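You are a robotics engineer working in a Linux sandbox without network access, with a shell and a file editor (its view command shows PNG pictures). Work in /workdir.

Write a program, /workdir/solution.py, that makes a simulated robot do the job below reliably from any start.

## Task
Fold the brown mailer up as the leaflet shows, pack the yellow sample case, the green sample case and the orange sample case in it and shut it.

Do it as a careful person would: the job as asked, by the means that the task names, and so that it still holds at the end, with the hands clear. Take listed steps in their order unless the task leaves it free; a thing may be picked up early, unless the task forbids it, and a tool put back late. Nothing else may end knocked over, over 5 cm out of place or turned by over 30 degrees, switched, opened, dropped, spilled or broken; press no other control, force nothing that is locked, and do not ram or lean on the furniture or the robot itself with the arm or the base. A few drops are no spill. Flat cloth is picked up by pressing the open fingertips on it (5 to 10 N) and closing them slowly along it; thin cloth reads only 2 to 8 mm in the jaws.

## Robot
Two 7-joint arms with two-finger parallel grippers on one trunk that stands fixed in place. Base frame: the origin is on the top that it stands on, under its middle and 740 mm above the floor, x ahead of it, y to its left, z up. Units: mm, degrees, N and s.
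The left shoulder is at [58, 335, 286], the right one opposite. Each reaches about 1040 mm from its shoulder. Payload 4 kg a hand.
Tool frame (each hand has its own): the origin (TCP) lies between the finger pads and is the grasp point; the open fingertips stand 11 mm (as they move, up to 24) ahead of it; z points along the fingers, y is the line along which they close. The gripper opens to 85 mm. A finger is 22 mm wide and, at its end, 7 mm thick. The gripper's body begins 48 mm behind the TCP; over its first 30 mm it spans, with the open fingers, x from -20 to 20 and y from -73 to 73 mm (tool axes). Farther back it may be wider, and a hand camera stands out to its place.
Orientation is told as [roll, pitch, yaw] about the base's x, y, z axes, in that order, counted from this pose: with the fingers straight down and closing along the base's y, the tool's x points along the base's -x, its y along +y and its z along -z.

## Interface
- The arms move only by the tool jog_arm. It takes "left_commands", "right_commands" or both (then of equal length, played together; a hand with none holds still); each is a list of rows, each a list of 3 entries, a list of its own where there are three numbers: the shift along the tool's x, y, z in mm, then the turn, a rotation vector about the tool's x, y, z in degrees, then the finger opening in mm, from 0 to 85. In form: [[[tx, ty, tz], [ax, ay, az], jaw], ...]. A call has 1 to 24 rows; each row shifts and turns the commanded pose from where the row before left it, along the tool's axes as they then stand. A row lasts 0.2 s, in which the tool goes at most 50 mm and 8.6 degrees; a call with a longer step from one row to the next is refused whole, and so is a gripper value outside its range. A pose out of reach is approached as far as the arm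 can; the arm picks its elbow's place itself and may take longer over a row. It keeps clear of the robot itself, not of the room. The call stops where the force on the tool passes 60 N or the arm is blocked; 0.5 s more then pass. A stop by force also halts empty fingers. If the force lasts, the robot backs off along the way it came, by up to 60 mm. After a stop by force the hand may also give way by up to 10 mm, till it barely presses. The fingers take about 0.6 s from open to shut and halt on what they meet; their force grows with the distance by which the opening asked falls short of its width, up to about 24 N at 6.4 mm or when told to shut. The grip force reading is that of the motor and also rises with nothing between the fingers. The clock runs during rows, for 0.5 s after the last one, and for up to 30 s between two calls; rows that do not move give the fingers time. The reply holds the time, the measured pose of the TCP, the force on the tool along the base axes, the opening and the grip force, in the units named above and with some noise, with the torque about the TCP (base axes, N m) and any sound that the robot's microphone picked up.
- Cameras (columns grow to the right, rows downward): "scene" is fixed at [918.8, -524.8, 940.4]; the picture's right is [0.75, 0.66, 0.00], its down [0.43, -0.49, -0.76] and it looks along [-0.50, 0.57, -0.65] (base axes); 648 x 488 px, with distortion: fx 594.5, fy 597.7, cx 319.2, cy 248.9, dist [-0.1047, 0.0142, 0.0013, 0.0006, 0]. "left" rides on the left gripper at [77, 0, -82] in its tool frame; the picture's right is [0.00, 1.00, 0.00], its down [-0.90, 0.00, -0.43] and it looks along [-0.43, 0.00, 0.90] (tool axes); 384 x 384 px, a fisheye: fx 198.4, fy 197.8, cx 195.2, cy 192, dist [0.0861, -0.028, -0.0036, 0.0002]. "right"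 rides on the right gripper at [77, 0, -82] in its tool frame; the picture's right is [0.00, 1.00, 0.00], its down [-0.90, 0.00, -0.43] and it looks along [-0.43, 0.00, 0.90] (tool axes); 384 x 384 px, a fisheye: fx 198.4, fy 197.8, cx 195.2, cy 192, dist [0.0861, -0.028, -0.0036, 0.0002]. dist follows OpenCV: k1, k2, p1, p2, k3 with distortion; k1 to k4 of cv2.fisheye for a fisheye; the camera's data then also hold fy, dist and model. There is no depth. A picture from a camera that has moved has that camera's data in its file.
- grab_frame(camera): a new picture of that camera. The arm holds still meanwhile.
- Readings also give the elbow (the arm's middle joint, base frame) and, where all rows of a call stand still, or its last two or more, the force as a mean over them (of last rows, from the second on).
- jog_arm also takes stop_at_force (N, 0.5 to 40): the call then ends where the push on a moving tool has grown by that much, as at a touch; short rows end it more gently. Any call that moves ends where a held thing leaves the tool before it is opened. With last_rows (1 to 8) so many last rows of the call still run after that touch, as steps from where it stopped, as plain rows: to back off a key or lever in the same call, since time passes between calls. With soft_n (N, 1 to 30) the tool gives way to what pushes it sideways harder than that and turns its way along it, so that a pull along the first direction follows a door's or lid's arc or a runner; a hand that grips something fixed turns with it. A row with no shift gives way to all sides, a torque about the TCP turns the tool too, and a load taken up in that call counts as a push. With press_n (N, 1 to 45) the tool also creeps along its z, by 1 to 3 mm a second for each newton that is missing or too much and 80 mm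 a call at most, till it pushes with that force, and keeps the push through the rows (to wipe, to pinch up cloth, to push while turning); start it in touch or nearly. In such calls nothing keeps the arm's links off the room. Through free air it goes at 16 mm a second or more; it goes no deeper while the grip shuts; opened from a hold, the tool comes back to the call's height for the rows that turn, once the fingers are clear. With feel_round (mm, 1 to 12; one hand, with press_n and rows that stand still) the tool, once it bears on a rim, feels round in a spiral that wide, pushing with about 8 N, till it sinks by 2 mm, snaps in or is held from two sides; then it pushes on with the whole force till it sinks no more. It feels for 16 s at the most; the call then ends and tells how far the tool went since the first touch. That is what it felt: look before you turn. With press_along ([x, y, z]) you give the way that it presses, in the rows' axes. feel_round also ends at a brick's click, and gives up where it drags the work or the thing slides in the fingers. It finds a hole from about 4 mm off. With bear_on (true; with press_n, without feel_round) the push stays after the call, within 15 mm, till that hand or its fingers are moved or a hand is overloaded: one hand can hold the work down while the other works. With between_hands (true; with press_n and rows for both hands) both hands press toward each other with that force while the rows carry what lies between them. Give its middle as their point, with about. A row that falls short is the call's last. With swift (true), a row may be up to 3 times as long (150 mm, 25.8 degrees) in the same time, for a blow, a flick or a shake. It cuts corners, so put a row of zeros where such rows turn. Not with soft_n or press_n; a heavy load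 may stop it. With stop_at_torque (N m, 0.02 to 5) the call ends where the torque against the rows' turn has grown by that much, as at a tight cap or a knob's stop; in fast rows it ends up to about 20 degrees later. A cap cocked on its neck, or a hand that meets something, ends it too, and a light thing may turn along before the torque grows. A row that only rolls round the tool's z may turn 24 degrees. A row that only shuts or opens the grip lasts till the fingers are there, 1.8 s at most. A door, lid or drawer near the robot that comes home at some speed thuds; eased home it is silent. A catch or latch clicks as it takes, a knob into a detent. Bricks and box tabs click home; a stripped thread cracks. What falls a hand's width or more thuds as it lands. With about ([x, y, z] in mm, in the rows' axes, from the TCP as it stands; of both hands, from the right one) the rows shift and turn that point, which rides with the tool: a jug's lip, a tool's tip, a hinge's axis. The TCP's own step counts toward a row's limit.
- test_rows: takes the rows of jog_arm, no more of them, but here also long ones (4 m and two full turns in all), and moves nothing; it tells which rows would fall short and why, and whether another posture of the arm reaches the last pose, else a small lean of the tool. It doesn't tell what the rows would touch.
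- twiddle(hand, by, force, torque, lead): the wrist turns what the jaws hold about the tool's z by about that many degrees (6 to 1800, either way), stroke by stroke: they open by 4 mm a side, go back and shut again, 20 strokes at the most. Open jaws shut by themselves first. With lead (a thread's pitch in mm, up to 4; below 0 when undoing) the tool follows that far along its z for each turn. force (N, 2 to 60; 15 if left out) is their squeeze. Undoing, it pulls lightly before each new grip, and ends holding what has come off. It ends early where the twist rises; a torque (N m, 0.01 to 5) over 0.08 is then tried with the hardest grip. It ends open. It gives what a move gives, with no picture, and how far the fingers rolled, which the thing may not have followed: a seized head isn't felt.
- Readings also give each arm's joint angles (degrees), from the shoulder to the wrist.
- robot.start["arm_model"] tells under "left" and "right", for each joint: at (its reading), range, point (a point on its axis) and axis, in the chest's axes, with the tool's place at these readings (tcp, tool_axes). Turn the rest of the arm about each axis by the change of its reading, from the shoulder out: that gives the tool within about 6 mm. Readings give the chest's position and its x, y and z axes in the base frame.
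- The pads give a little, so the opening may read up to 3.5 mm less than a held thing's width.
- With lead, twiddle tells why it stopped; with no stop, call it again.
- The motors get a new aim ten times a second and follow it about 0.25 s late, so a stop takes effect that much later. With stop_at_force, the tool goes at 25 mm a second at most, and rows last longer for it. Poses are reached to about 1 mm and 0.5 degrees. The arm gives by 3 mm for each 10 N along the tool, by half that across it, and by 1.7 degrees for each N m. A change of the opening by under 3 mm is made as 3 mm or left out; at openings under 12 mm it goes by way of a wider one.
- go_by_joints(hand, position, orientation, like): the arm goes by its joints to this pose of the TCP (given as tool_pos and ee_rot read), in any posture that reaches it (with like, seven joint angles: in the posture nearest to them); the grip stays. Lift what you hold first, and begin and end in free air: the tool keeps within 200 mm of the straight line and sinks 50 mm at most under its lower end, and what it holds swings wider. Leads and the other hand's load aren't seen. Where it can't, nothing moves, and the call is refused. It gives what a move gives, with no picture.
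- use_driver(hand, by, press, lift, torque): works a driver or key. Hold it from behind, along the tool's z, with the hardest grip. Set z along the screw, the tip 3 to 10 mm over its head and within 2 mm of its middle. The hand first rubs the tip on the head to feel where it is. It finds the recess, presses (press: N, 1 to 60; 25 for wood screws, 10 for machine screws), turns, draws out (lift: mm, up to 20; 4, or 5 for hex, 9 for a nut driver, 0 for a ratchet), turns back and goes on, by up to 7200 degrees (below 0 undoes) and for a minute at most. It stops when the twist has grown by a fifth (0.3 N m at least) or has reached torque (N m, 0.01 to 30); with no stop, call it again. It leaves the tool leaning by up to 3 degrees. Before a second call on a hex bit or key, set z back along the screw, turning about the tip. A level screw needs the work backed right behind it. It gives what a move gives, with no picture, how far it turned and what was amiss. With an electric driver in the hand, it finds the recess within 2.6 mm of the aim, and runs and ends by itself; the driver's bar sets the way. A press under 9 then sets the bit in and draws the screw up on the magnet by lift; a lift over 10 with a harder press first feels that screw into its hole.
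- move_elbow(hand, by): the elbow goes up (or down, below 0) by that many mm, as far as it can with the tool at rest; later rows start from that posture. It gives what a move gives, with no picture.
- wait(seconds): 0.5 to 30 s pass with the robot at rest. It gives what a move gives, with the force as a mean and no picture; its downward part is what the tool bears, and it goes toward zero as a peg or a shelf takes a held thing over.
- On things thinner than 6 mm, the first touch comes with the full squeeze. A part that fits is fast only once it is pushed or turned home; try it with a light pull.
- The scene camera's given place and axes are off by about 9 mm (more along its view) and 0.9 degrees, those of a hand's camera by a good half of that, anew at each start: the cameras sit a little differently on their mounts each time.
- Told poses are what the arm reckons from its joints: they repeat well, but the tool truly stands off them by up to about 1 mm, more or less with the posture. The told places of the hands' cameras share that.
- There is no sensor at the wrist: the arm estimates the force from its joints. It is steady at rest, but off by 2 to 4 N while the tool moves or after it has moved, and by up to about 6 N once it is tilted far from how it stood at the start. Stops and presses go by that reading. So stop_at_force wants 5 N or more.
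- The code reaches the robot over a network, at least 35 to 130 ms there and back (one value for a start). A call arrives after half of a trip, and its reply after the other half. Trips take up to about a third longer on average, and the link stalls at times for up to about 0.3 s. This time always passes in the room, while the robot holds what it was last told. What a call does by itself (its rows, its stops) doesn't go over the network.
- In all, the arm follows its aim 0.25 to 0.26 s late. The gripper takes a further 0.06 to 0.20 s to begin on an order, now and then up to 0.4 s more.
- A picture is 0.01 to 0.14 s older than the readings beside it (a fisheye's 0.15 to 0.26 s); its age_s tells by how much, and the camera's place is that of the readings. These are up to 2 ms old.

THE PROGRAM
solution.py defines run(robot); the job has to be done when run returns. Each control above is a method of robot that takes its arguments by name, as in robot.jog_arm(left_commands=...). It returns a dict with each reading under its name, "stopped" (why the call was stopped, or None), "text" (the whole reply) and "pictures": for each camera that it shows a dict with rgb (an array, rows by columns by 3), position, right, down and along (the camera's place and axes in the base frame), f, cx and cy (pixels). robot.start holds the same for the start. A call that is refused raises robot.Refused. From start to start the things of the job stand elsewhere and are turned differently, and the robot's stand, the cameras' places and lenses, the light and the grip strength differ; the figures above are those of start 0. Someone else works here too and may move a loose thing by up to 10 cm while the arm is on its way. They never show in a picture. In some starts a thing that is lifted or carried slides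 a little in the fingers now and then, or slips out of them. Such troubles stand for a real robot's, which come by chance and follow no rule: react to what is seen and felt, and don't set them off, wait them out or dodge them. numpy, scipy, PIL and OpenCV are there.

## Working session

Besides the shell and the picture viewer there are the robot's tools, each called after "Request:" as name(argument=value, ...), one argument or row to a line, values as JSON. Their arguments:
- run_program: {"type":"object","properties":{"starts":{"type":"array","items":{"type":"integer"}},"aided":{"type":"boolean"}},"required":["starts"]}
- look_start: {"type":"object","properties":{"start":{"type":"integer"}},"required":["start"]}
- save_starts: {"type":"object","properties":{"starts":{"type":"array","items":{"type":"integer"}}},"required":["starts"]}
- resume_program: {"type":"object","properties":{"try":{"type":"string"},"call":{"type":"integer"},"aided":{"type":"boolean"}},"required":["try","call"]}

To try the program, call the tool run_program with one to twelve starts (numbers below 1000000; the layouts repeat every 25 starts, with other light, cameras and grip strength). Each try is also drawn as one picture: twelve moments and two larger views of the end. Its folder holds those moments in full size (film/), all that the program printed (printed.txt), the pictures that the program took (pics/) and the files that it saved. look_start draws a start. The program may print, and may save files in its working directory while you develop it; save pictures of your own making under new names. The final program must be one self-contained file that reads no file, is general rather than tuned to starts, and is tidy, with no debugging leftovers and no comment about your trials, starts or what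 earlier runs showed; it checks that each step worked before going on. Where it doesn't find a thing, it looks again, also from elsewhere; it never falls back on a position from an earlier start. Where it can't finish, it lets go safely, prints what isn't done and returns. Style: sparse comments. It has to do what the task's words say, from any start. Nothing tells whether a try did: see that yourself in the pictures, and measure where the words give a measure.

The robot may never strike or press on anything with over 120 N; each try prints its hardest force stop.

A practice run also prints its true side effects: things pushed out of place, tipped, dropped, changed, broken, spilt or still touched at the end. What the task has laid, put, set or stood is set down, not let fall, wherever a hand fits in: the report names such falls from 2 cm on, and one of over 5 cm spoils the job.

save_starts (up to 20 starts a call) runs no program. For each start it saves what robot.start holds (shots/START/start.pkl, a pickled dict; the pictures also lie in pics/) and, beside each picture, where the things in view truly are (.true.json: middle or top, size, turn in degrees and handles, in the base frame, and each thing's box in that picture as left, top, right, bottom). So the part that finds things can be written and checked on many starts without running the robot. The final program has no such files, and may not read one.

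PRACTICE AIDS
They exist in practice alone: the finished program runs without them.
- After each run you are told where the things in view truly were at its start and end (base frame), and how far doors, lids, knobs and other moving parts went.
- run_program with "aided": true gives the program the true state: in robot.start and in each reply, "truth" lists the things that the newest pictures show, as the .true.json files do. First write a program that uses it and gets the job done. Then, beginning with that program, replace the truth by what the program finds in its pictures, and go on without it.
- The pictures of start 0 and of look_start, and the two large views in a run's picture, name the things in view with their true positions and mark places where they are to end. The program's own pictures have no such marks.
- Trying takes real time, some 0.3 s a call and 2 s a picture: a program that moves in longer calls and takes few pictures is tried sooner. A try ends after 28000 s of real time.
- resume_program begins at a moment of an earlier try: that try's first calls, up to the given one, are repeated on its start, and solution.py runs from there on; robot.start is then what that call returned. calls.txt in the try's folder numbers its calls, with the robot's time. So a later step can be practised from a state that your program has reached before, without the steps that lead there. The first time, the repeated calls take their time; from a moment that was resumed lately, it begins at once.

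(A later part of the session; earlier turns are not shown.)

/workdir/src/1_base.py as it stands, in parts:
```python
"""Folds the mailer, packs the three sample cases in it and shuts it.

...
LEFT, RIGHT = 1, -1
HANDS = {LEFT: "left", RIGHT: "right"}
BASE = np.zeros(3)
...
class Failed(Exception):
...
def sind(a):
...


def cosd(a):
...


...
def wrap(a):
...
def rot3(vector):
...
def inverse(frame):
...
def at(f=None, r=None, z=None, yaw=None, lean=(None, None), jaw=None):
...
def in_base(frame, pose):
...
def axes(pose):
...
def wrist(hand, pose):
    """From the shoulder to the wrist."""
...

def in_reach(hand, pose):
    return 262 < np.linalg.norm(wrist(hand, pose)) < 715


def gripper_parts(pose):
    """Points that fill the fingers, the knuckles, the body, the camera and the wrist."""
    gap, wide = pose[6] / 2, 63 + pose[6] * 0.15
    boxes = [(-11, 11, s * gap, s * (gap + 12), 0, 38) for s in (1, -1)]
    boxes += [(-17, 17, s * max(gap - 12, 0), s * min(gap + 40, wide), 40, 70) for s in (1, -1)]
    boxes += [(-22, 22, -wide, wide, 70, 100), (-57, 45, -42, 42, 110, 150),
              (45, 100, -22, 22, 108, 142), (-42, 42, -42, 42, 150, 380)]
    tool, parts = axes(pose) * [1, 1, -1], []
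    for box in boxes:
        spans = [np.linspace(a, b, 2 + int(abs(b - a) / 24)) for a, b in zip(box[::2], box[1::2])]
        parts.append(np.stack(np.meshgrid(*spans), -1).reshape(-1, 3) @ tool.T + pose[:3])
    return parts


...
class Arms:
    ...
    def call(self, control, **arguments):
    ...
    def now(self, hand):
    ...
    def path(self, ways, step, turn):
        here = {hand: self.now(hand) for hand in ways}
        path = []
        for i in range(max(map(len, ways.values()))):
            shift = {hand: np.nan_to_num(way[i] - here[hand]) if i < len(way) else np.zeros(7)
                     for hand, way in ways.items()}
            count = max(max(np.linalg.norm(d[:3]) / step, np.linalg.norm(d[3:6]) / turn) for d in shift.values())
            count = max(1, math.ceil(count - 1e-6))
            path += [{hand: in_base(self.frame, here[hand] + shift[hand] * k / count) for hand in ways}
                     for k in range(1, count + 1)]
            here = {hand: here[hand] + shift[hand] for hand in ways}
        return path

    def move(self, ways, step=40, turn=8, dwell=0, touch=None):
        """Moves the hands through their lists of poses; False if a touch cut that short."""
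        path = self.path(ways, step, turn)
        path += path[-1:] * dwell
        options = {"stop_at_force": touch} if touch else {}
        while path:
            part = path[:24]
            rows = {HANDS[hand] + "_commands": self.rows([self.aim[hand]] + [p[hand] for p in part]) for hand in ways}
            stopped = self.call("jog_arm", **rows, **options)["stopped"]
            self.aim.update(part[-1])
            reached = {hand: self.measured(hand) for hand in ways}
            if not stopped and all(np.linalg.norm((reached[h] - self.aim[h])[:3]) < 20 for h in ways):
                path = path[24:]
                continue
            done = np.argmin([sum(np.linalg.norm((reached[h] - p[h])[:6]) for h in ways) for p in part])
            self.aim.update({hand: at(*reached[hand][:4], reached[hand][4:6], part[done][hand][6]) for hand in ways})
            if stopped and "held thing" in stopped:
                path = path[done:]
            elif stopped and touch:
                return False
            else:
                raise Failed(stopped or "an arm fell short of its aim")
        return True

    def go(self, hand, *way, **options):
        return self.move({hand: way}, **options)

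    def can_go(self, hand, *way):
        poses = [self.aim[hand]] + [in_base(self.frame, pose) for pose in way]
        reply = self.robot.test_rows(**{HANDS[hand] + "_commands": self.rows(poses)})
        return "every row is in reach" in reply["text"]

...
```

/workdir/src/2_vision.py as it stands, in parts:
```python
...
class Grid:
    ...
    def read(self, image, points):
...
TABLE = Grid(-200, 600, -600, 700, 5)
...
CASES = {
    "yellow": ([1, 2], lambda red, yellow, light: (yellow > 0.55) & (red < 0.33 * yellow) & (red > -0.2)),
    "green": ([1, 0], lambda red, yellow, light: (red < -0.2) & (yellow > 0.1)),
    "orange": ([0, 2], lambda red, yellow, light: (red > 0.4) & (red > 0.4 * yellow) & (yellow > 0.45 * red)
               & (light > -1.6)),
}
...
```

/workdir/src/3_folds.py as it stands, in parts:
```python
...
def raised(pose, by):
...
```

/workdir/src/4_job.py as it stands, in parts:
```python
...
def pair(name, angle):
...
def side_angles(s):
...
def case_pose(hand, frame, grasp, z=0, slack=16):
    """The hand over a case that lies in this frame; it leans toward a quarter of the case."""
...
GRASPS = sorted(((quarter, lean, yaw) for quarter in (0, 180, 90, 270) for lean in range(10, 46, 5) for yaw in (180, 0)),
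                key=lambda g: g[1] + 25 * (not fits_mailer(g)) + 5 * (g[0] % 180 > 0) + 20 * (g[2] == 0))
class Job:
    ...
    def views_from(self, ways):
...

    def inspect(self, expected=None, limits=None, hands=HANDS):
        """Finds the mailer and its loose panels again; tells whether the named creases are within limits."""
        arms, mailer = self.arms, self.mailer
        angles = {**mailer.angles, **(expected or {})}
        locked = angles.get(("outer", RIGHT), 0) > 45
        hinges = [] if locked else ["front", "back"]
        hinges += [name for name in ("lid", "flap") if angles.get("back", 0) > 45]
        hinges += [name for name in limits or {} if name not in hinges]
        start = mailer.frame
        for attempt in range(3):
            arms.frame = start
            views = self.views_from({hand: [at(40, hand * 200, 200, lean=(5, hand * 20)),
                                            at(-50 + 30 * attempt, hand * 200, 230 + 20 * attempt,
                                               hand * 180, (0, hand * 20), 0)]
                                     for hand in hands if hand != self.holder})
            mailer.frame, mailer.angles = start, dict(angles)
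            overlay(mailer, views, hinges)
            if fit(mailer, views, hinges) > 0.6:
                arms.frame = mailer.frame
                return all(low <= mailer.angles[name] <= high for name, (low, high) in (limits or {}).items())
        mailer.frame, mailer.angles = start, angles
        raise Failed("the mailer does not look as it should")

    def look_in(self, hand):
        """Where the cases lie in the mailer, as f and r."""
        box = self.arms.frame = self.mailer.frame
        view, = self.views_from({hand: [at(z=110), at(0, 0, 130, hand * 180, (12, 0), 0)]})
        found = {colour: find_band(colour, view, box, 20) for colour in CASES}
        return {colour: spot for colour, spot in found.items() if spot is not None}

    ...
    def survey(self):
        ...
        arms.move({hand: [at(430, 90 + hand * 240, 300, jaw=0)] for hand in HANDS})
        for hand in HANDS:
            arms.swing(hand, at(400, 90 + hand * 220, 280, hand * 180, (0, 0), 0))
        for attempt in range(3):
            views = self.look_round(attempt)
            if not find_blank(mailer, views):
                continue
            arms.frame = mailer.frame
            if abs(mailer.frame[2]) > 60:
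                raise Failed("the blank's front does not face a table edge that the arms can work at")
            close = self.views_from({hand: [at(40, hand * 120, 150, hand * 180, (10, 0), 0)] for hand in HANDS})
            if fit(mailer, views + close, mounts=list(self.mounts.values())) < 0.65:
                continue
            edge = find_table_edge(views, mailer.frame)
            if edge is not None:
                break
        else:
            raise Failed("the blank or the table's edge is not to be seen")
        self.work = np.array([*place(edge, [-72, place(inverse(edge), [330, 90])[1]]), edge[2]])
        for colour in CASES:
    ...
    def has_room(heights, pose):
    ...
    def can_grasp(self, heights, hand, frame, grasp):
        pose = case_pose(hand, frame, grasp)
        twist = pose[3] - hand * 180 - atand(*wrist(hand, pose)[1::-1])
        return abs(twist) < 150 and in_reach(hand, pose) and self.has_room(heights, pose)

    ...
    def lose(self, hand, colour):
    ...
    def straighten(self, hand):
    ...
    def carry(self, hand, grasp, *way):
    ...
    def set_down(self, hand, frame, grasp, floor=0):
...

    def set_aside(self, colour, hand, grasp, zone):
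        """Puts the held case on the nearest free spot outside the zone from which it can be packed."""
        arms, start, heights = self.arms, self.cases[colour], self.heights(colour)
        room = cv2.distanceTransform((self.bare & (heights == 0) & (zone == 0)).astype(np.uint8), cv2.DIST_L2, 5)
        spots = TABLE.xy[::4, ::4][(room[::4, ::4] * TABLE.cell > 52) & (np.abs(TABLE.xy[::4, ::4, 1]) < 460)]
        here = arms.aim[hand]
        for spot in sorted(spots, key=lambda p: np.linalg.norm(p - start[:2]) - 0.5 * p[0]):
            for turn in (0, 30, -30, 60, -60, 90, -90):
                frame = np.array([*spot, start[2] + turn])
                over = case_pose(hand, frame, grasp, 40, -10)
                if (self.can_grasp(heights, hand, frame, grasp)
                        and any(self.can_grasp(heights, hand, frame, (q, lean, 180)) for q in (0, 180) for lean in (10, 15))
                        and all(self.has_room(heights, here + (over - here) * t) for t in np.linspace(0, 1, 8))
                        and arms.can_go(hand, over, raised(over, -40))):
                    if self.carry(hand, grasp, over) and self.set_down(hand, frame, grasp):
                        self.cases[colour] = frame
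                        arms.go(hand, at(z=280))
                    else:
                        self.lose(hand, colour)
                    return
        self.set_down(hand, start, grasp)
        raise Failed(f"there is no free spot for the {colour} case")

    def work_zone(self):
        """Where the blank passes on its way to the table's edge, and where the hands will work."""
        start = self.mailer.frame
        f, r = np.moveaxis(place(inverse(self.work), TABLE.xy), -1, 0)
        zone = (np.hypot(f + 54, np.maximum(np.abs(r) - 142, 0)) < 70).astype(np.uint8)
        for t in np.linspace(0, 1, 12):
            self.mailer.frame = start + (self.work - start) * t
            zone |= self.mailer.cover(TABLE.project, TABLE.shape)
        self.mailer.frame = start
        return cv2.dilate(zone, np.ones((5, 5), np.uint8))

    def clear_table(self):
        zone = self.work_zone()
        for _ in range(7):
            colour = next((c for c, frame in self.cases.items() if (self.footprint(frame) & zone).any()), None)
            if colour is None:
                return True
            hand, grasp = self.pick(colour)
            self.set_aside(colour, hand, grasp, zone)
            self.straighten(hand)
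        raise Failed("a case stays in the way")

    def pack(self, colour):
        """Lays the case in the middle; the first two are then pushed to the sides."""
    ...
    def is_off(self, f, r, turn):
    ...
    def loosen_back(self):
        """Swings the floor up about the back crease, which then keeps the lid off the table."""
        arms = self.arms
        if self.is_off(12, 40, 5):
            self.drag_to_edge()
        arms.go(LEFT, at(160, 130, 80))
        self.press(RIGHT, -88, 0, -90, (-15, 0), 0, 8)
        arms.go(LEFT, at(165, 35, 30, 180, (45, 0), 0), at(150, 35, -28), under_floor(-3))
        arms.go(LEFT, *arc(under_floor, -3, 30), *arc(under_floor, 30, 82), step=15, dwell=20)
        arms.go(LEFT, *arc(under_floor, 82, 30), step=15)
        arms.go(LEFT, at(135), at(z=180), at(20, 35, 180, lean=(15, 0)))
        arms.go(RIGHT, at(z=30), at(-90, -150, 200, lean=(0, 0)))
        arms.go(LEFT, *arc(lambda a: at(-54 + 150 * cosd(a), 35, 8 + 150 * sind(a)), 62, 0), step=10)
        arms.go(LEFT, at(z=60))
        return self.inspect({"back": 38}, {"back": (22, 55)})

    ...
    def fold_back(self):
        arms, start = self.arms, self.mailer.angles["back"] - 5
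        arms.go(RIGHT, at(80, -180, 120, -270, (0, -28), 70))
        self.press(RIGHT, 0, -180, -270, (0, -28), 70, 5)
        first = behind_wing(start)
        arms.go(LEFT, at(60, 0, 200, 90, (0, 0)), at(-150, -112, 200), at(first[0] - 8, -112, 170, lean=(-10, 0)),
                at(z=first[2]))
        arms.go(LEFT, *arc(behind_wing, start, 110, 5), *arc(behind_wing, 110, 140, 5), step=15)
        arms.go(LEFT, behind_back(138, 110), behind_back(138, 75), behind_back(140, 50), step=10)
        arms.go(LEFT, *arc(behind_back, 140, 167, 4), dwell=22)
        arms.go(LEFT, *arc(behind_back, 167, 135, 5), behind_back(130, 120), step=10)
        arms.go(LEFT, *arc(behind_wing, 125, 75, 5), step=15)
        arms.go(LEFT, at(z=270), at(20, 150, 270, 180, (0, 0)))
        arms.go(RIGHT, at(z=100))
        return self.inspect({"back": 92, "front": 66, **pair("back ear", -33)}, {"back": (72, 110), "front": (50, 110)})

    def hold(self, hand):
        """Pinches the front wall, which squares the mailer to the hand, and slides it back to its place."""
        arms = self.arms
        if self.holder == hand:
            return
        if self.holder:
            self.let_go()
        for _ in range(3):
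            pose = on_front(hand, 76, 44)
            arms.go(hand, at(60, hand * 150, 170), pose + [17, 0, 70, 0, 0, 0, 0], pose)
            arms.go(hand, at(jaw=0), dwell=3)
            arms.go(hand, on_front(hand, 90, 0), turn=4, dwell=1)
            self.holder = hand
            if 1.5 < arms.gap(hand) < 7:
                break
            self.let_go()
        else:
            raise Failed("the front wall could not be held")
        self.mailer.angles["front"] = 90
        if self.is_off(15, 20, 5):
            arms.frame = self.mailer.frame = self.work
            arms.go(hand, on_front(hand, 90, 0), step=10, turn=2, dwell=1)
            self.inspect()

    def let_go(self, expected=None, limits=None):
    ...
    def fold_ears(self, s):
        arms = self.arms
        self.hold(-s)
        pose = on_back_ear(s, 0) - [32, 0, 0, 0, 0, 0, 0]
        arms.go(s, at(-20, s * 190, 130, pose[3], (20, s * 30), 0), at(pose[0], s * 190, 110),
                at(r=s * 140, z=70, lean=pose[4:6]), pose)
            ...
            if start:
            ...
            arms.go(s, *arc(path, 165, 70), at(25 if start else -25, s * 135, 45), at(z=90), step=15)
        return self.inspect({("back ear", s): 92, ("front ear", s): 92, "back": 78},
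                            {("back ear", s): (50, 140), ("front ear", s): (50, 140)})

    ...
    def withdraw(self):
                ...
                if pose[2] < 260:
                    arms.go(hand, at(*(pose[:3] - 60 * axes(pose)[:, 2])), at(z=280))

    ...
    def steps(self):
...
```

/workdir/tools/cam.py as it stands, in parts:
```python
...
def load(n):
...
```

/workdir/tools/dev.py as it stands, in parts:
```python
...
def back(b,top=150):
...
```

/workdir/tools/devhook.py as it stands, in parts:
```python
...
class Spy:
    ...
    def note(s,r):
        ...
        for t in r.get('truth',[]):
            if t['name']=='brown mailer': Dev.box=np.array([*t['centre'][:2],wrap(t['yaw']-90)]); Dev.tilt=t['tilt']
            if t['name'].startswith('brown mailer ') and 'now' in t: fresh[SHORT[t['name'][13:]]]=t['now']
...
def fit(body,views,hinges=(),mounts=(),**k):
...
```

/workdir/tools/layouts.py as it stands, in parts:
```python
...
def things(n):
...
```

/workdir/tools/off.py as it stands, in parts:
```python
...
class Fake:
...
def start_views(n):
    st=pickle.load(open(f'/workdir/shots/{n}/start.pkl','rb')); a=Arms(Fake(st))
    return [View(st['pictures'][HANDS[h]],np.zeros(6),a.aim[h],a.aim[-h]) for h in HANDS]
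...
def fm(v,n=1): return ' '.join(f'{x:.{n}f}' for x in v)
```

```bash
cd /workdir; for n in 0 14 15; do echo "#### $n"; sed -n '/^== 1 /,$p' runs/047_start$n/log.txt | sed 's/ | .*//' | grep -v -E '^(  File|    |Traceback|$)' | cut -c1-230 | awk '/fell short/{c++} c<2' | tail -n 34; done
```

```text
#### 0
  orange v7 err 1.9 0.7 -0.6 true 317 378 -11 9 0
37 75s l(322 378 48) F(1 1 1) g62 
38 77s l(322 378 24) F(1 0 0) g62 
39 78s l(323 378 28) F(0 1 -0) g46 
40 79s l(322 378 69) F(1 3 0) g46 
  picked orange (1, (180, 10, 180)) gap 45.9
test 'every row is in reach'
42 80s l(344 399 68) F(1 -0 0) g46 
43 83s l(344 399 28) F(1 0 -0) g46 
44 84s l(344 399 26) F(0 0 0) g51 
45 85s l(343 399 56) F(0 0 0) g51 
46 87s l(343 399 300) F(2 1 0) g51 
47 88s l(344 399 304) F(0 1 -1) g0 
48 90s l(349 310 304) F(1 -0 -0) g0 
1 move cases out of the way: None 90s cpu 2
== 2 slide the blank to the table's edge from call 48
  call 49 None left hand out of reach, approached as far as the arm can: row 11 (row 11: joint 4 at its end (1 is at the shoulder); short by 19.0 mm and 2.0 degrees)
49 93s l(144 262 174) F(1 1 1) g0 r(216 35 174) F(2 -1 1) g0 
  fit v8 q=0.82 err 1.1 0.5 -0.4 t0 
52 96s l(232 273 33) F(-0 1 1) g50 r(288 87 32) F(0 -1 -0) g50 
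<run_path>.Failed: an arm fell short of its aim
53 97s l(232 273 31) F(1 2 -0) g64 
54 99s l(253 280 297) F(2 1 -1) g64 
55 100s r(287 86 29) F(0 -2 -0) g64 
56 102s r(310 96 297) F(0 -1 -1) g64 
57 104s l(256 281 302) F(1 1 0) g0 
58 106s l(349 310 304) F(-0 1 2) g0 
59 107s r(312 98 302) F(-0 -1 0) g0 
60 110s r(348 -130 304) F(0 -1 0) g0 
  call 61 None left hand out of reach, approached as far as the arm can: row 10 (row 10: joint 4 at its end (1 is at the shoulder); short by 17.0 mm and 2.0 degrees)
61 113s l(142 262 174) F(2 1 0) g0 r(217 36 174) F(-0 -0 -2) g0 
  fit v10 q=0.81 err 1.1 0.4 -0.5 t0 
64 116s l(230 272 33) F(2 1 -0) g50 r(288 86 32) F(0 0 0) g50 
65 118s l(229 273 25) F(-0 1 21) g52 r(287 87 25) F(-1 -3 15) g52 
#### 14
  call 53 stopped in row 1 (left hand): the held thing left the tool; the commanded pose is now the measured one 
53 109s l(335 188 42) F(-0 0 1) g50 r(339 -12 41) F(0 0 0) g50 
54 110s l(335 188 42) F(-0 0 0) g50 r(339 -11 42) F(0 0 0) g50 
55 112s l(305 209 173) F(1 0 2) g0 r(308 -30 173) F(1 1 -0) g0 
  fit v13 q=0.92 err 2.8 -0.3 -0.6 t0 
2 slide the blank to the table's edge: None 112s cpu 2
== 3 loosen the back crease from call 57
58 115s l(496 217 102) F(0 -0 -0) g0 
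59 118s r(233 93 31) F(2 1 -1) g0 
60 120s r(234 93 26) F(-0 -3 15) g0 
61 122s l(460 122 -11) F(2 1 0) g0 
62 128s l(323 126 166) F(3 2 -0) g0 
63 132s l(323 126 166) F(3 2 0) g0 
64 135s l(438 123 84) F(1 0 -1) g0 
  call 65 None left hand out of reach, approached as far as the arm can: row 5 (row 5: joint 6 at its end (1 is at the shoulder); short by 6.0 mm and 0.0 degrees)
65 137s l(480 122 191) F(0 1 -1) g0 
<run_path>.Failed: an arm fell short of its aim
66 139s l(481 122 191) F(1 1 -1) g14 
  call 67 None left hand out of reach, approached as far as the arm can: row 1 (row 1: joint 6 at its end (1 is at the shoulder); short by 29.0 mm and 0.0 degrees)
67 140s l(482 122 192) F(2 1 -0) g14 
68 142s r(231 94 25) F(-3 -2 11) g16 
69 144s r(218 94 303) F(1 0 0) g14 
  call 70 None left hand out of reach, approached as far as the arm can: row 1 (row 1: joint 6 at its end (1 is at the shoulder); short by 30.0 mm and 1.0 degrees)
70 146s l(483 122 197) F(2 2 -1) g10 
71 147s l(482 122 196) F(2 2 -0) g24 
  call 72 None left hand out of reach, approached as far as the arm can: row 1 (row 1: joint 6 at its end (1 is at the shoulder); short by 27.0 mm and 0.0 degrees)
72 148s l(484 122 199) F(2 1 -0) g24 
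73 149s r(218 94 303) F(1 0 0) g28 
  call 74 None left hand out of reach, approached as far as the arm can: row 1 (row 1: joint 6 at its end (1 is at the shoulder); short by 28.0 mm and 0.0 degrees)
74 151s l(485 122 204) F(2 0 -1) g16 
75 152s l(485 122 203) F(2 1 -0) g30 
  call 76 None left hand out of reach, approached as far as the arm can: row 1 (row 1: joint 6 at its end (1 is at the shoulder); short by 28.0 mm and 0.0 degrees)
76 153s l(486 123 205) F(1 -0 -0) g30 
77 154s r(218 94 301) F(1 -0 0) g42 
#### 15
17 46s l(242 291 118) F(1 -1 1) g85 
  orange v6 err 0.6 -1.4 -0.0 true 240 292 -107 9 0
19 48s l(242 290 41) F(-1 -1 0) g85 
20 49s l(241 290 18) F(0 -1 2) g85 
21 51s l(243 290 24) F(0 0 -2) g76 
22 52s l(244 290 65) F(2 -0 -0) g76 
  picked orange (1, (270, 15, 180)) gap 76.0
test 'left hand would fall short: row 1, 2 (row 1: the arm would meet the other arm; short by 207.0 mm and 30.0 degrees; no clear posture reaches the last pose from here; it does with the tool turned by [7.0, -13.0, 3.0] degrees a
test 'left hand would fall short: row 1, 2 (row 1: the arm would meet the other arm; short by 199.0 mm and 29.0 degrees; another posture of the arm reaches the last pose)'
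test 'left hand would fall short: row 1, 2 (row 1: the arm would meet the other arm; short by 166.0 mm and 24.0 degrees; another posture of the arm reaches the last pose)'
test 'every row is in reach'
27 58s l(182 -301 63) F(1 -1 -0) g76 
28 61s l(182 -301 23) F(0 -1 0) g76 
29 62s l(181 -301 18) F(0 -1 -0) g81 
30 63s l(181 -301 49) F(1 -1 -1) g81 
  call 31 None left hand out of reach, approached as far as the arm can: row 7 (row 7: joint 4, 6 at its end (1 is at the shoulder); short by 35.0 mm and 0.0 degrees)
31 65s l(180 -301 258) F(1 -1 -1) g81 
<run_path>.Failed: an arm fell short of its aim
32 66s l(180 -301 256) F(1 -1 1) g85 
  call 33 None left hand out of reach, approached as far as the arm can: row 1 (row 1: joint 4, 6 at its end (1 is at the shoulder); short by 28.0 mm and 0.0 degrees)
33 67s l(181 -301 258) F(0 -1 -1) g85 
34 69s r(384 -152 304) F(-1 -0 -1) g14 
  call 35 None left hand out of reach, approached as far as the arm can: row 1 (row 1: joint 4, 6 at its end (1 is at the shoulder); short by 46.0 mm and 0.0 degrees)
35 71s l(181 -301 258) F(1 -2 -1) g0 
36 72s l(181 -301 258) F(1 -2 -1) g14 
  call 37 None left hand out of reach, approached as far as the arm can: row 1 (row 1: joint 4, 6 at its end (1 is at the shoulder); short by 30.0 mm and 0.0 degrees)
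37 73s l(181 -301 258) F(1 -2 -1) g14 
38 74s r(384 -152 303) F(-1 -0 -0) g28 
  call 39 None left hand out of reach, approached as far as the arm can: row 1 (row 1: joint 4, 6 at its end (1 is at the shoulder); short by 23.0 mm and 0.0 degrees)
39 75s l(181 -301 258) F(1 -2 -1) g6 
40 76s l(180 -299 258) F(1 -2 -1) g20 
  call 41 None left hand out of reach, approached as far as the arm can: row 1 (row 1: joint 6 at its end (1 is at the shoulder); short by 30.0 mm and 0.0 degrees)
41 77s l(180 -299 258) F(1 -2 -1) g20 
42 78s r(383 -152 302) F(0 0 0) g42 
```

```bash
cd /workdir; grep -v -E "^[0-9]+ [0-9]+s |^==|every row|held thing" runs/047_start5/log.txt | sed 's/ | \([0-9-]* [0-9-]* [0-9-]*\) .*/ | \1/' | cut -c1-150; sed -n '/^== 18/,$p' runs/047_start5/log.txt | sed 's/ [a-z]*[+-]=[0-9-]*//g' | grep -E "^[0-9]+ [0-9]+s" | cut -c1-120; python3 - <<'E'
import pickle,numpy as np
st=pickle.load(open('/workdir/shots/0/start.pkl','rb')); m=st['arm_model']['left']
print(m.keys() if hasattr(m,'keys') else type(m))
for j in m['joints']: print(j)
print(m['tcp'],m['tool_axes'])
E
```

```text
  fit v0 q=0.95 err 0.8 -1.0 -0.3 t0  m(-0.1 0.0 -0.3 1.4 9.1 -4.0) m(0.3 -0.4 0.3 2.5 -1.5 10.0)
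  yellow v0 err 1.3 -0.8 0.8 true 300 -273 -11 9 0
  green v0 err -0.8 -0.9 -0.0 true 68 -224 120 9 0
  orange v0 err -0.5 0.2 0.6 true 155 286 87 9 0
0 look the table over: None 32s cpu 7 | 271 22 -13
1 move cases out of the way: None 32s cpu 0 | 271 22 -13
  fit v6 q=0.88 err 1.5 -0.9 -0.3 t0 
  fit v8 q=0.92 err 1.8 -0.1 0.3 t0 
  fit v10 q=0.91 err 1.9 -0.5 0.3 t0 
  fit v12 q=0.91 err 1.6 -0.9 -0.3 t0 
  fit v14 q=0.92 err 1.4 -0.8 -0.0 t0 
2 slide the blank to the table's edge: None 78s cpu 2 | 328 89 0
  fit v16 q=0.92 err 1.9 -0.2 0.1 t0 F=0/1 B=38/38
3 loosen the back crease: None 117s cpu 1 | 329 89 0
  fit v18 q=0.91 err 1.3 -0.4 0.4 t0 F=82/81 B=38/38
4 fold the front wall: None 147s cpu 1 | 329 90 0
  fit v20 q=0.95 err 1.4 -1.2 0.2 t0 F=65/65 B=94/94 L=2/2 T=-2/-0
5 fold the back wall: None 194s cpu 1 | 329 90 0
  fit v22 q=0.97 err 0.7 -0.6 -0.1 t0 F=89/90 B=84/82 L=-1/1 T=-3/-0 be+=92/95 fe+=92/93
6 fold the left ears: None 245s cpu 1 | 330 89 0
  fit v23 q=0.96 err 1.4 -0.7 0.2 t0 F=82/81 B=82/82 L=1/1 T=-4/-0
  fit v25 q=0.93 err 0.7 -0.0 0.7 t0 F=90/90 B=75/73 L=-2/0 T=-2/-0 be-=92/88 fe-=92/90
7 fold the right ears: None 306s cpu 2 | 334 87 1
  fit v26 q=0.98 err 0.8 -1.0 0.6 t0 F=90/90 B=90/89 L=-1/1 T=-1/-0
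8 square the back wall: None 325s cpu 1 | 334 88 1
  fit v27 q=0.99 err 1.6 -0.4 0.5 t0 L=-0/1 T=-1/-0 o-=86/90
9 lock the right side wall: None 352s cpu 1 | 336 88 1
  fit v28 q=0.96 err 1.5 -0.2 -0.3 t0 L=0/0 T=-3/-0
  fit v30 q=0.95 err 1.9 -0.0 -0.7 t0 L=2/1 T=-3/-0 o+=86/90
10 lock the left side wall: None 395s cpu 2 | 341 89 1
  fit v31 q=0.95 err 1.6 -0.7 0.4 t0 L=2/1 T=-4/-0
  yellow v33 err 0.6 -0.5 -0.2 true 300 -273 -11 9 0
  yellow v34 err 2.2 -1.7 0.1 true 242 -275 -13 9 0
  yellow v38 err 1.7 -1.0 0.6 true 242 -275 -13 9 0
  picked yellow (-1, (180, 15, 180)) gap 46.0
  fit v39 q=0.95 err 1.7 -0.3 0.2 t0 L=2/1 T=-4/-0
  band yellow v40 0.5 1.5 true 0.2 0.1 -0 z90 t0
  band yellow v41 -3.7 15.9 true -6.2 15.9 -0 z12 t0
  band yellow v42 -8.0 56.9 true -10.1 58.0 6 z12 t0
11 pack the yellow case: None 481s cpu 5 | 346 89 1
  green v43 err 2.4 -0.3 -1.2 true 68 -224 120 9 0
  picked green (-1, (270, 40, 180)) gap 76.4
  green v44 err 2.0 0.1 1.0 true 160 -180 89 9 0
  picked green (-1, (0, 15, 180)) gap 46.0
  fit v45 q=0.98 err 1.6 -0.1 0.2 t0 L=2/1 T=-2/-0
  band green v46 1.6 -1.1 true 1.0 -0.2 1 z91 t0
  band yellow v47 -8.3 56.8 true -10.1 58.0 6 z12 t0
  band green v47 -4.4 -17.3 true -7.0 -16.1 -0 z12 t0
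  band yellow v48 -8.3 56.6 true -10.1 58.0 6 z12 t0
  band green v48 -6.3 -57.4 true -9.0 -58.1 -4 z12 t0
12 pack the green case: None 549s cpu 3 | 346 89 1
  orange v49 err 0.5 -0.2 0.3 true 155 286 87 9 0
  picked orange (1, (180, 40, 180)) gap 46.0
  orange v50 err 0.4 -1.2 0.3 true 180 178 87 9 0
  picked orange (1, (180, 15, 180)) gap 46.0
  fit v51 q=0.98 err 1.8 -0.7 0.8 t0 L=2/1 T=-3/-0
  band orange v52 1.3 -4.1 true 0.5 -0.9 -0 z92 t0
  band yellow v53 -9.2 59.8 true -11.0 62.0 6 z12 t0
  band green v53 -7.9 -59.7 true -9.0 -60.1 -5 z12 t0
  band orange v53 -2.9 -12.7 true -5.5 0.8 -0 z12 t0
13 pack the orange case: None 614s cpu 4 | 346 89 1
  band yellow v54 -9.0 59.3 true -11.0 62.0 6 z12 t0
  band green v54 -7.6 -60.2 true -9.0 -60.1 -5 z12 t0
  band orange v54 -3.2 0.2 true -5.5 0.8 -0 z12 t0
  band yellow v55 -9.1 48.8 true -10.4 48.0 5 z12 t0
  band green v55 -7.2 -47.9 true -8.7 -48.1 -2 z12 t0
  band orange v55 -3.0 -8.9 true -5.6 -0.2 1 z12 t0
  fit v56 q=0.97 err 1.8 -0.6 0.5 t0 L=2/1 T=-4/-0
14 close the cases up: None 628s cpu 1 | 346 89 1
  fit v58 q=1.00 err 1.6 0.2 0.7 t0 L=2/1 T=-2/-0
  fit v59 q=0.99 err 1.6 -0.1 0.3 t0 L=-1/-1 T=-0/-0 w-=91/91
15 fold the right wing: None 667s cpu 2 | 329 89 0
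  fit v60 q=0.98 err 2.3 -0.8 -0.5 t0 L=-0/-1 T=-1/-0
  fit v62 q=0.98 err 1.1 -0.3 -0.2 t0 L=-4/-3 T=-0/0 w+=91/92
16 fold the left wing: None 710s cpu 3 | 335 91 -1
  fit v63 q=0.99 err 2.3 -0.8 0.0 t0 L=-1/-1 T=50/50
17 bend the flap: None 734s cpu 2 | 336 93 1
  fit v65 q=1.00 err 2.5 -0.4 0.7 t0 L=86/87 T=98/92
18 tuck the flap in: None 783s cpu 2 | 347 92 1
  fit v67 q=1.00 err 2.5 -0.5 0.8 t0 L=86/91 T=98/88
19 press the lid shut: None 797s cpu 1 | 347 92 1
351 738s r(362 -108 265) F(-1 2 2) g0  | 336 93 1 t0 T=50
352 746s r(226 -40 224) F(-0 2 2) g0  | 336 93 1 t0 B=89 T=50
353 748s r(239 90 68) F(-0 2 2) g60  | 336 93 1 t0 B=89 T=50
354 749s r(264 91 68) F(1 3 1) g60  | 339 93 1 t0 B=89 T=50
355 754s l(283 92 256) F(-1 -0 1) g39  | 339 93 1 t0 B=89 T=50
356 760s l(362 93 135) F(2 -1 4) g40  | 336 92 1 t0 B=91 F=89 L=46 T=108
357 761s l(374 94 106) F(1 1 3) g41  | 336 92 1 t0 B=91 F=89 L=61 T=112
358 766s l(394 94 86) F(-1 -0 3) g61  | 347 92 1 t0 B=91 F=89 L=87 T=92
359 768s l(366 242 189) F(-1 0 -0) g60  | 347 92 1 t0 B=91 L=87
360 770s r(227 -40 219) F(-0 3 1) g60  | 347 92 1 t0 L=87 T=92
361 771s r(226 -40 303) F(-0 3 1) g0  | 347 92 1 t0 B=91 F=89 L=87 T=92
362 779s r(349 -130 304) F(-0 2 0) g0  | 347 92 1 t0 B=91 F=89 L=87 T=92
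363 783s l(285 299 253) F(-1 -0 -0) g0 r(292 -117 252) F(-0 1 0) g0  | 347 92 1 t0
366 788s l(384 92 124) F(-0 -1 0) g0  | 347 92 1 t0 B=91 F=89 L=87 T=92
367 793s l(384 93 86) F(-2 -0 1) g0  | 347 92 1 t0 B=91 F=89 L=91 T=88
368 794s l(383 92 174) F(-2 0 -1) g0  | 347 92 1 t0 B=91 F=89 L=91 T=88
369 797s l(293 298 252) F(0 -1 1) g0 r(306 -118 252) F(1 3 1) g0  | 347 92 1 t0
dict_keys(['at', 'range', 'point', 'axis', 'slides', 'tcp', 'tool_axes'])Traceback (most recent call last):
  File "<stdin>", line 4, in <module>
KeyError: 'joints'
```

```bash
cd /workdir; cat > tools/dry.py <<'E'
# dry run of the fold paths: joint 4/6 margins
exec(open('/workdir/tools/off.py').read())
st=pickle.load(open('/workdir/shots/7/start.pkl','rb'))
def j6(hand,pose,sw):
    w=wrist(hand,pose); d=np.linalg.norm(w); u=w/d
    a=(421**2-314.4**2+d*d)/(2*d); h=math.sqrt(max(421**2-a*a,0))
    up=np.array([0,0,1.])-u*u[2]; up/=np.linalg.norm(up); side=np.cross(u,up)
    e=u*a+h*(up*cosd(sw)+side*sind(sw)); fore=(w-e)/np.linalg.norm(w-e)
    return math.degrees(math.acos(np.clip(fore@axes(pose)[:,2],-1,1)))
LOG=[]
class A(Arms):
    def move(s,ways,step=40,turn=8,dwell=0,touch=None):
        import traceback; ln=[f.lineno for f in traceback.extract_stack() if '4_job' in f.filename][-1]
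        for p in s.path(ways,step,turn):
            for h,q in p.items(): LOG.append((STEP,ln,h,in_base(inverse(s.frame),q),np.linalg.norm(wrist(h,q)),j6(h,q,0),min(j6(h,q,w) for w in range(-90,91,10))))
            s.aim.update(p)
        s.heard='click'; return True
    def swing(s,h,p): s.aim[h]=in_base(s.frame,p)
    def gap(s,h): return 3
    def measured(s,h): return s.aim[h] if hasattr(s,'ok') else Arms.measured(s,h)
if __name__=='__main__':
    job=Job(Fake(st)); job.arms=A(Fake(st)); job.arms.ok=1; job.work=np.array([328.,90,0]); job.mailer.frame=job.work+[float(sys.argv[1]) if len(sys.argv)>1 else 0,0,0]
    job.view=lambda h:None; overlay=lambda *a:0; fit=lambda *a,**k:1
    job.arms.frame=job.mailer.frame
    for h in HANDS: job.arms.swing(h,at(-30,h*120,150,h*180,(10,0),0))
    for STEP,f in list(job.steps())[3:]:
        if STEP.startswith(('pack','close')):
            if job.holder: job.let_go()
            for h in HANDS: job.straighten(h)
            job.inspect(); continue
        f()
    import itertools
    for k,g in itertools.groupby(sorted(LOG,key=lambda l:(l[1],l[2])),key=lambda l:(l[1],l[2])):
        g=list(g); w=max(g,key=lambda l:l[5]); d=[l[4] for l in g]
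        if w[5]>108 or min(d)<265 or max(d)>700: print(k,w[0][:20],fm(w[3],0),f'd {min(d):.0f}-{max(d):.0f} j6 up {w[5]:.0f} best {max(l[6] for l in g):.0f}')
E
python3 - <<'E'
import pickle,numpy as np
st=pickle.load(open('/workdir/shots/0/start.pkl','rb')); m=st['arm_model']['left']
print(m['range']); P=np.array(m['point']); print(P.round(), np.linalg.norm(P[3]-P[1]),np.linalg.norm(P[5]-P[3]))
E
python3 tools/dry.py; echo; python3 tools/dry.py 15
```

```text
[[-175.0, 175.0], [-126.0, 126.0], [-175.0, 175.0], [2.0, 145.0], [-175.0, 175.0], [-117.0, 117.0], [-175.0, 175.0]]
[[  60.  330. -128.]
 [  58.  335.    0.]
 [ 151.  376.  184.]
 [ 251.  407.  367.]
 [ 399.  549.  330.]
 [ 473.  623.  312.]
 [ 473.  623.  144.]] 420.8012357396304 314.3929070446724
(404, 1) loosen the back crea 165 35 30 180 45 0 0 d 555-703 j6 up 112 best 111
(407, 1) loosen the back crea 135 35 180 180 45 0 0 d 482-687 j6 up 119 best 118
(419, 1) fold the front wall 165 35 30 180 45 0 0 d 476-703 j6 up 112 best 111
(524, -1) fold the right wing 0 -190 150 -270 16 -35 0 d 262-380 j6 up 58 best 46
(533, 1) bend the flap -54 131 230 90 0 75 44 d 256-348 j6 up 81 best 57
(534, 1) bend the flap -54 61 211 90 0 75 0 d 257-257 j6 up 74 best 28
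(535, 1) bend the flap -13 61 165 171 24 88 0 d 257-392 j6 up 91 best 53

(404, 1) loosen the back crea 165 35 30 180 45 0 0 d 551-700 j6 up 111 best 110
(407, 1) loosen the back crea 135 35 180 180 45 0 0 d 479-683 j6 up 118 best 117
(419, 1) fold the front wall 165 35 30 180 45 0 0 d 473-700 j6 up 111 best 110
(524, -1) fold the right wing 0 -190 150 -270 16 -35 0 d 258-377 j6 up 58 best 46
(533, 1) bend the flap -54 131 230 90 0 75 44 d 253-346 j6 up 81 best 57
(534, 1) bend the flap -54 61 211 90 0 75 0 d 254-254 j6 up 74 best 28
(535, 1) bend the flap -13 61 165 171 24 88 0 d 254-389 j6 up 90 best 53
```

```bash
cd /workdir; python3 - <<'E'
def rep(a,b,cnt=1):
    global s
    assert s.count(a)>=1,a
    s=s.replace(a,b) if cnt==0 else s.replace(a,b,cnt)
def between(a,b,new):
    global s
    i=s.index(a); j=s.index(b,i) if b else len(s); s=s[:i]+new+s[j:]
p='src/1_base.py'; s=open(p).read()
between('def in_reach','def gripper_parts','''def in_reach(hand, pose):
    """Whether elbow and wrist keep off their stops, with the elbow up."""
    arm = wrist(hand, pose)
    length = np.linalg.norm(arm)
    if not 262 < length < 715:
        return False
    dip = math.degrees(math.acos((314 ** 2 + length ** 2 - 421 ** 2) / (2 * 314 * length)))
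    forearm = rot3(np.array([-arm[1], arm[0], 0]) * dip / math.hypot(*arm[:2])) @ arm / length
    return forearm @ axes(pose)[:, 2] > cosd(110)


''')
between('            path += [{hand: in_base','            here = {hand: here[hand] + shift','''            path += [{hand: here[hand] + shift[hand] * k / count for hand in ways} for k in range(1, count + 1)]
''')
between('        options = {"stop_at_force"','    def go(','''        options = {"stop_at_force": touch} if touch else {}
        setbacks = 0
        while path:
            part = [{hand: in_base(self.frame, poses[hand]) for hand in ways} for poses in path[:24]]
            rows = {HANDS[hand] + "_commands": self.rows([self.aim[hand]] + [p[hand] for p in part]) for hand in ways}
            stopped = self.call("jog_arm", **rows, **options)["stopped"]
            self.aim.update(part[-1])
            reached = {hand: self.measured(hand) for hand in ways}
            misses = [max(np.linalg.norm((reached[hand] - p[hand])[:6]) for hand in ways) for p in part]
            if not stopped and "out of reach" not in self.reply["text"] and misses[-1] < 25:
                path = path[24:]
                continue
            # The robot now counts its rows from where it stands.
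            done = int(np.argmin(misses))
            self.aim.update({hand: np.r_[reached[hand][:6], part[done][hand][6]] for hand in ways})
            if stopped and "held thing" not in stopped:
                if touch:
                    return False
                raise Failed(stopped)
            setbacks += 1
            if setbacks > 8 or misses[done] > 45:
                raise Failed("an arm fell short of its aim")
            rest = [poses for poses in path[done:] if stopped or poses is not path[done]]
            path = self.path({hand: [poses[hand] for poses in rest] for hand in ways}, step, turn)
        return True

''')
open(p,'w').write(s)

p='src/4_job.py'; s=open(p).read()
rep('''    def inspect(self''','''    def look_down(self, f, z):
        """Both hands look at the flat blank, from farther ahead where that is too near a shoulder."""
        frame = self.arms.frame = self.mailer.frame
        ways = {}
        for hand in HANDS:
            poses = [at(f + 15 * k, hand * 120, z + 5 * k, hand * 180, (10, 0), 0) for k in range(12)]
            pose = next((pose for pose in poses if in_reach(hand, in_base(frame, pose))), poses[-1])
            ways[hand] = [at(z=max(pose[2], self.arms.now(hand)[2])), pose]
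        return self.views_from(ways)

    def inspect(self''')
rep('''            arms.frame = mailer.frame
            if abs(mailer.frame[2]) > 60:''','''            if abs(mailer.frame[2]) > 60:''')
rep('''            close = self.views_from({hand: [at(40, hand * 120, 150, hand * 180, (10, 0), 0)] for hand in HANDS})
            if fit(mailer, views + close, mounts''','''            if fit(mailer, views + self.look_down(40, 150), mounts''')
rep('''            self.arms.frame = self.mailer.frame
            views = self.views_from({hand: [at(z=150), at(-30, hand * 120, 150 + 50 * attempt, hand * 180, (10, 0), 0)]
                                     for hand in HANDS})
''','''            views = self.look_down(-30, 150 + 50 * attempt)
''')
rep('''        return abs(twist) < 150 and in_reach(hand, pose) and self.has_room(heights, pose)''','''        return (abs(twist) < 150 and in_reach(hand, pose) and in_reach(hand, raised(pose, 270))
                and self.has_room(heights, pose))''')
between('    def set_aside(','    def work_zone','''    def set_aside(self, colour, hand, grasp, zone, for_packing):
        """Puts the held case on the nearest free spot outside the zone."""
        arms, start, heights = self.arms, self.cases[colour], self.heights(colour)
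        room = cv2.distanceTransform((self.bare & (heights == 0) & (zone == 0)).astype(np.uint8), cv2.DIST_L2, 5)
        free = (room * TABLE.cell > 50) & (hand * (TABLE.xy[..., 1] - self.work[1]) > 0)
        here = arms.aim[hand]
        for spot in sorted(TABLE.xy[::3, ::3][free[::3, ::3]], key=lambda p: np.linalg.norm(p - start[:2]) - 0.5 * p[0]):
            for turn in (0, 30, -30, 60, -60, 90, -90):
                frame = np.array([*spot, start[2] + turn])
                over = case_pose(hand, frame, grasp, 40, -10)
                again = [(quarter, lean, 180) for quarter in (0, 180) for lean in (10, 15)] if for_packing else [grasp]
                if (self.can_grasp(heights, hand, frame, grasp)
                        and any(self.can_grasp(heights, hand, frame, other) for other in again)
                        and all(self.has_room(heights, here + (over - here) * t) for t in np.linspace(0, 1, 8))
                        and arms.can_go(hand, over, raised(over, -40))):
                    if self.carry(hand, grasp, over) and self.set_down(hand, frame, grasp):
                        self.cases[colour] = frame
                        arms.go(hand, at(z=280))
                    else:
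                        self.lose(hand, colour)
                    return
        self.set_down(hand, start, grasp)
        raise Failed(f"there is no free spot for the {colour} case")

''')
rep('''            self.set_aside(colour, hand, grasp, zone)
            self.straighten''','''            self.set_aside(colour, hand, grasp, zone, False)
            self.straighten''')
rep('''self.set_aside(colour, hand, grasp, zone)
                    continue''','''self.set_aside(colour, hand, grasp, zone, True)
                    continue''')
rep('at(135), at(z=180), at(20, 35, 180, lean=(15, 0))','at(135), at(z=180, lean=(25, 0)), at(20, 35, 180, lean=(15, 0))')
rep('if self.is_off(15, 20, 5):','if self.is_off(10, 10, 3):')
rep('''                    arms.go(hand, at(*(pose[:3] - 60 * axes(pose)[:, 2])), at(z=280))''','''                    back = pose[:3] - 40 * axes(pose)[:, 2]
                    arms.go(hand, at(*back), at(z=max(back[2], 150), lean=pose[4:6] * 0.7), at(z=280, lean=(0, 0)))''')
open(p,'w').write(s)
E
sed -i 's/for h,q in p.items(): LOG/p={h:in_base(s.frame,q) for h,q in p.items()}\n            for h,q in p.items(): LOG/' tools/dry.py; python3 tools/dry.py
cat > tools/plan.py <<'E'
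# offline check of the clearing and packing plans on the true layouts
exec(open('/workdir/tools/dry.py').read().split("if __name__")[0])
A.can_go=lambda s,*a:True
def one(n):
    global STEP; STEP=''
    T=things(n); t=T['brown mailer']; st=pickle.load(open(f'/workdir/shots/{n}/start.pkl','rb'))
    job=Job(Fake(st)); job.arms=A(Fake(st)); job.arms.ok=1; job.work=np.array([328.,90,0]); job.mailer.frame=np.array([*t['centre'][:2],wrap(t['yaw']-90)])
    job.cases={c:np.array([*T[c+' sample case']['centre'][:2],T[c+' sample case']['yaw']]) for c in CASES}
    y0=T['red cord reel']['centre'][1]+375 if 'red cord reel' in T else -50; X,Y=TABLE.xy[...,0],TABLE.xy[...,1]
    cl=((Y>485+y0)|(X<-60))&(X<400)
    for k,t in T.items():
        if 'size' in t and 'centre' in t and not k.startswith(('brown','goal')) and 'sample' not in k and t['centre'][2]<60 and t['centre'][2]>0: cl|=np.hypot(X-t['centre'][0],Y-t['centre'][1])<max(t['size'][:2])/2+8
    job.clutter=cl; job.bare=(X<400)&~cl; out=[f'{n} y0={y0:.0f}']
    def pick(c):
        fr=job.cases[c]; H=job.heights(c); hand=LEFT if fr[1]>70 else RIGHT
        g=next((g for g in GRASPS if job.can_grasp(H,hand,fr,g)),None)
        if g is None: raise Failed('no grasp '+c)
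        job.arms.frame=BASE; job.arms.aim[hand]=case_pose(hand,fr,g,40,-10); out.append(f'{c[0]}({fm(fr,0)}){g}'); return hand,g
    job.pick=pick; job.holds=lambda *a:True; job.stow=lambda *a:True; job.inspect=lambda **k:True
    try:
        job.clear_table(); out.append('|')
        job.mailer.frame=job.work+[8,0,0]; job.mailer.angles={'front':90,'back':90,**pair('front ear',90),**pair('back ear',90),**side_angles(1),**side_angles(-1)}
        for c in CASES:
            LOG.clear(); job.pack(c); job.cases[c]=job.work.copy()
            d=[l[4] for l in LOG]; j=max(l[5] for l in LOG)
            if min(d)<250 or j>112: out.append(f'!d{min(d):.0f} j{j:.0f}')
    except Failed as e: out.append('FAIL '+str(e))
    return ' '.join(out).replace(', ',',')
from multiprocessing import Pool
for r in Pool(2).map(one,[int(a) for a in sys.argv[1:]] or [n for n in range(25) if n!=21]): print(r)
E
time python3 tools/plan.py
```

```text
(412, 1) loosen the back crea 165 35 30 180 45 0 0 d 555-703 j6 up 112 best 111
(427, 1) fold the front wall 165 35 30 180 45 0 0 d 476-703 j6 up 112 best 111
(532, -1) fold the right wing 0 -190 150 -270 16 -35 0 d 262-380 j6 up 58 best 46
(541, 1) bend the flap -54 131 230 90 0 75 44 d 256-348 j6 up 81 best 57
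(542, 1) bend the flap -54 61 211 90 0 75 0 d 257-257 j6 up 74 best 28
(543, 1) bend the flap -13 61 165 171 24 88 0 d 257-392 j6 up 91 best 53multiprocessing.pool.RemoteTraceback: 
"""
Traceback (most recent call last):
  File "/workdir/tools/plan.py", line 24, in one
    LOG.clear(); job.pack(c); job.cases[c]=job.work.copy()
                 ~~~~~~~~^^^
  File "/workdir/src/4_job.py", line 304, in pack
    self.lay_in(colour, hand, grasp, slot)
    ~~~~~~~~~~~^^^^^^^^^^^^^^^^^^^^^^^^^^^
  File "/workdir/src/4_job.py", line 326, in lay_in
    band = find_band(colour, *self.views_from({hand: [over]}), goal, 97)
                              ~~~~~~~~~~~~~~~^^^^^^^^^^^^^^^^
  File "/workdir/src/4_job.py", line 47, in views_from
    return [self.view(hand) for hand in ways]
            ~~~~~~~~~^^^^^^
  File "/workdir/src/4_job.py", line 42, in view
    picture = self.arms.call("grab_frame", camera=name)["pictures"][name]
              ~~~~~~~~~~~~~~^^^^^^^^^^^^^^^^^^^^^^^^^^^
  File "/workdir/src/1_base.py", line 130, in call
    self.reply = getattr(self.robot, control)(**arguments)
                 ~~~~~~~^^^^^^^^^^^^^^^^^^^^^
AttributeError: 'Fake' object has no attribute 'grab_frame'
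"""

The above exception was the direct cause of the following exception:

Traceback (most recent call last):
  File "/workdir/tools/plan.py", line 30, in <module>
    for r in Pool(2).map(one,[int(a) for a in sys.argv[1:]] or [n for n in range(25) if n!=21]): print(r)
             ~~~~~~~~~~~^^^^^^^^^^^^^^^^^^^^^^^^^^^^^^^^^^^^^^^^^^^^^^^^^^^^^^^^^^^^^^^^^^^^^^^
AttributeError: 'Fake' object has no attribute 'grab_frame'

real	0m2.677s
user	0m4.369s
sys	0m0.314s
```

```bash
cd /workdir; sed -i 's/job.pick=pick;/job.pick=pick; job.view=lambda h:None;/; s/^A.can_go=.*/A.can_go=lambda s,*a:True; find_band=lambda *a:None/' tools/plan.py; time python3 tools/plan.py
```

```text
0 y0=-50 y(159 -75 76)(0,10,180) o(317 378 -11)(0,10,180) FAIL there is no free spot for the orange case
1 y0=50 | y(228 -212 -42)(0,25,180) g(39 -207 -167)(180,45,180) g(115 -165 -107)(180,15,180) o(286 411 166)(180,10,180)
2 y0=50 | y(156 -222 -132)(180,25,180) g(56 -155 -75)(90,30,180) g(115 -150 -75)(180,15,180) o(220 407 52)(0,20,180)
3 y0=-50 | y(246 -316 -110)(180,25,180) g(94 -225 -66)(90,35,180) g(175 -195 -126)(180,15,180) o(174 334 27)(0,30,180)
4 y0=-50 | y(248 -192 -116)(180,10,180) g(138 -145 48)(0,10,180) FAIL no grasp orange
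5 y0=-50 | y(300 -273 -11)(0,10,180) g(68 -224 120)(270,40,180) g(145 -180 60)(0,15,180) o(155 286 87)(180,40,180) o(175 180 87)(180,15,180)
6 y0=50 | y(303 -204 -20)(0,10,180) g(92 -230 34)(0,35,180) g(145 -180 64)(0,15,180) o(193 459 65)(0,15,180)
7 y0=-50 | y(79 -123 1)(0,25,180) g(149 -209 148)(270,20,180) g(190 -195 88)(0,15,180) FAIL no grasp orange
8 y0=-50 | y(275 -212 -83)(180,10,180) FAIL no grasp green
9 y0=-50 y(270 -182 123)(0,10,180) | y(280 -210 93)(0,10,180) g(109 -219 -23)(90,30,180) g(175 -195 37)(0,15,180) FAIL no grasp orange
10 y0=-50 y(220 -147 41)(0,10,180) | y(220 -180 41)(0,10,180) g(67 -172 -61)(90,30,180) g(100 -150 -91)(180,15,180) FAIL no grasp orange
11 y0=-50 | y(263 -202 -118)(180,10,180) g(76 -169 -139)(180,25,180) FAIL no grasp orange
12 y0=0 | y(246 -252 54)(0,15,180) g(23 -168 -62)(90,35,180) g(100 -150 -92)(180,15,180) o(179 393 128)(270,25,180) o(235 390 38)(0,15,180)
13 y0=-50 o(326 311 -48)(0,10,180) FAIL there is no free spot for the orange case
14 y0=-50 g(335 -124 111)(0,10,180) | FAIL no grasp yellow
15 y0=-50 o(240 292 -107)(90,15,180) FAIL there is no free spot for the orange case
16 y0=-50 | y(255 -215 -144)(180,10,180) g(106 -217 77)(0,30,180) o(209 365 147)(180,25,180)
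17 y0=-50 | y(155 -253 94)(0,35,180) y(205 -225 64)(0,15,180) g(54 -159 21)(0,30,180) FAIL no grasp orange
18 y0=-50 o(326 329 -90)(0,10,180) FAIL there is no free spot for the orange case
19 y0=-50 | y(180 -294 15)(0,25,180) g(68 -193 -164)(180,35,180) g(115 -165 -104)(180,15,180) FAIL no grasp orange
20 y0=50 o(236 372 131)(180,25,180) | y(148 -203 30)(0,20,180) g(255 -175 -49)(0,10,180) o(250 405 131)(180,20,180)
22 y0=-50 | y(207 -273 -35)(0,30,180) g(118 -183 -175)(180,30,180) o(173 348 93)(270,30,180) o(250 345 153)(180,15,180)
23 y0=-50 | y(236 -192 -99)(180,10,180) FAIL no grasp green
24 y0=-50 o(325 333 -153)(180,10,180) FAIL there is no free spot for the orange case
real	0m24.051s
user	0m43.559s
sys	0m1.094s
```

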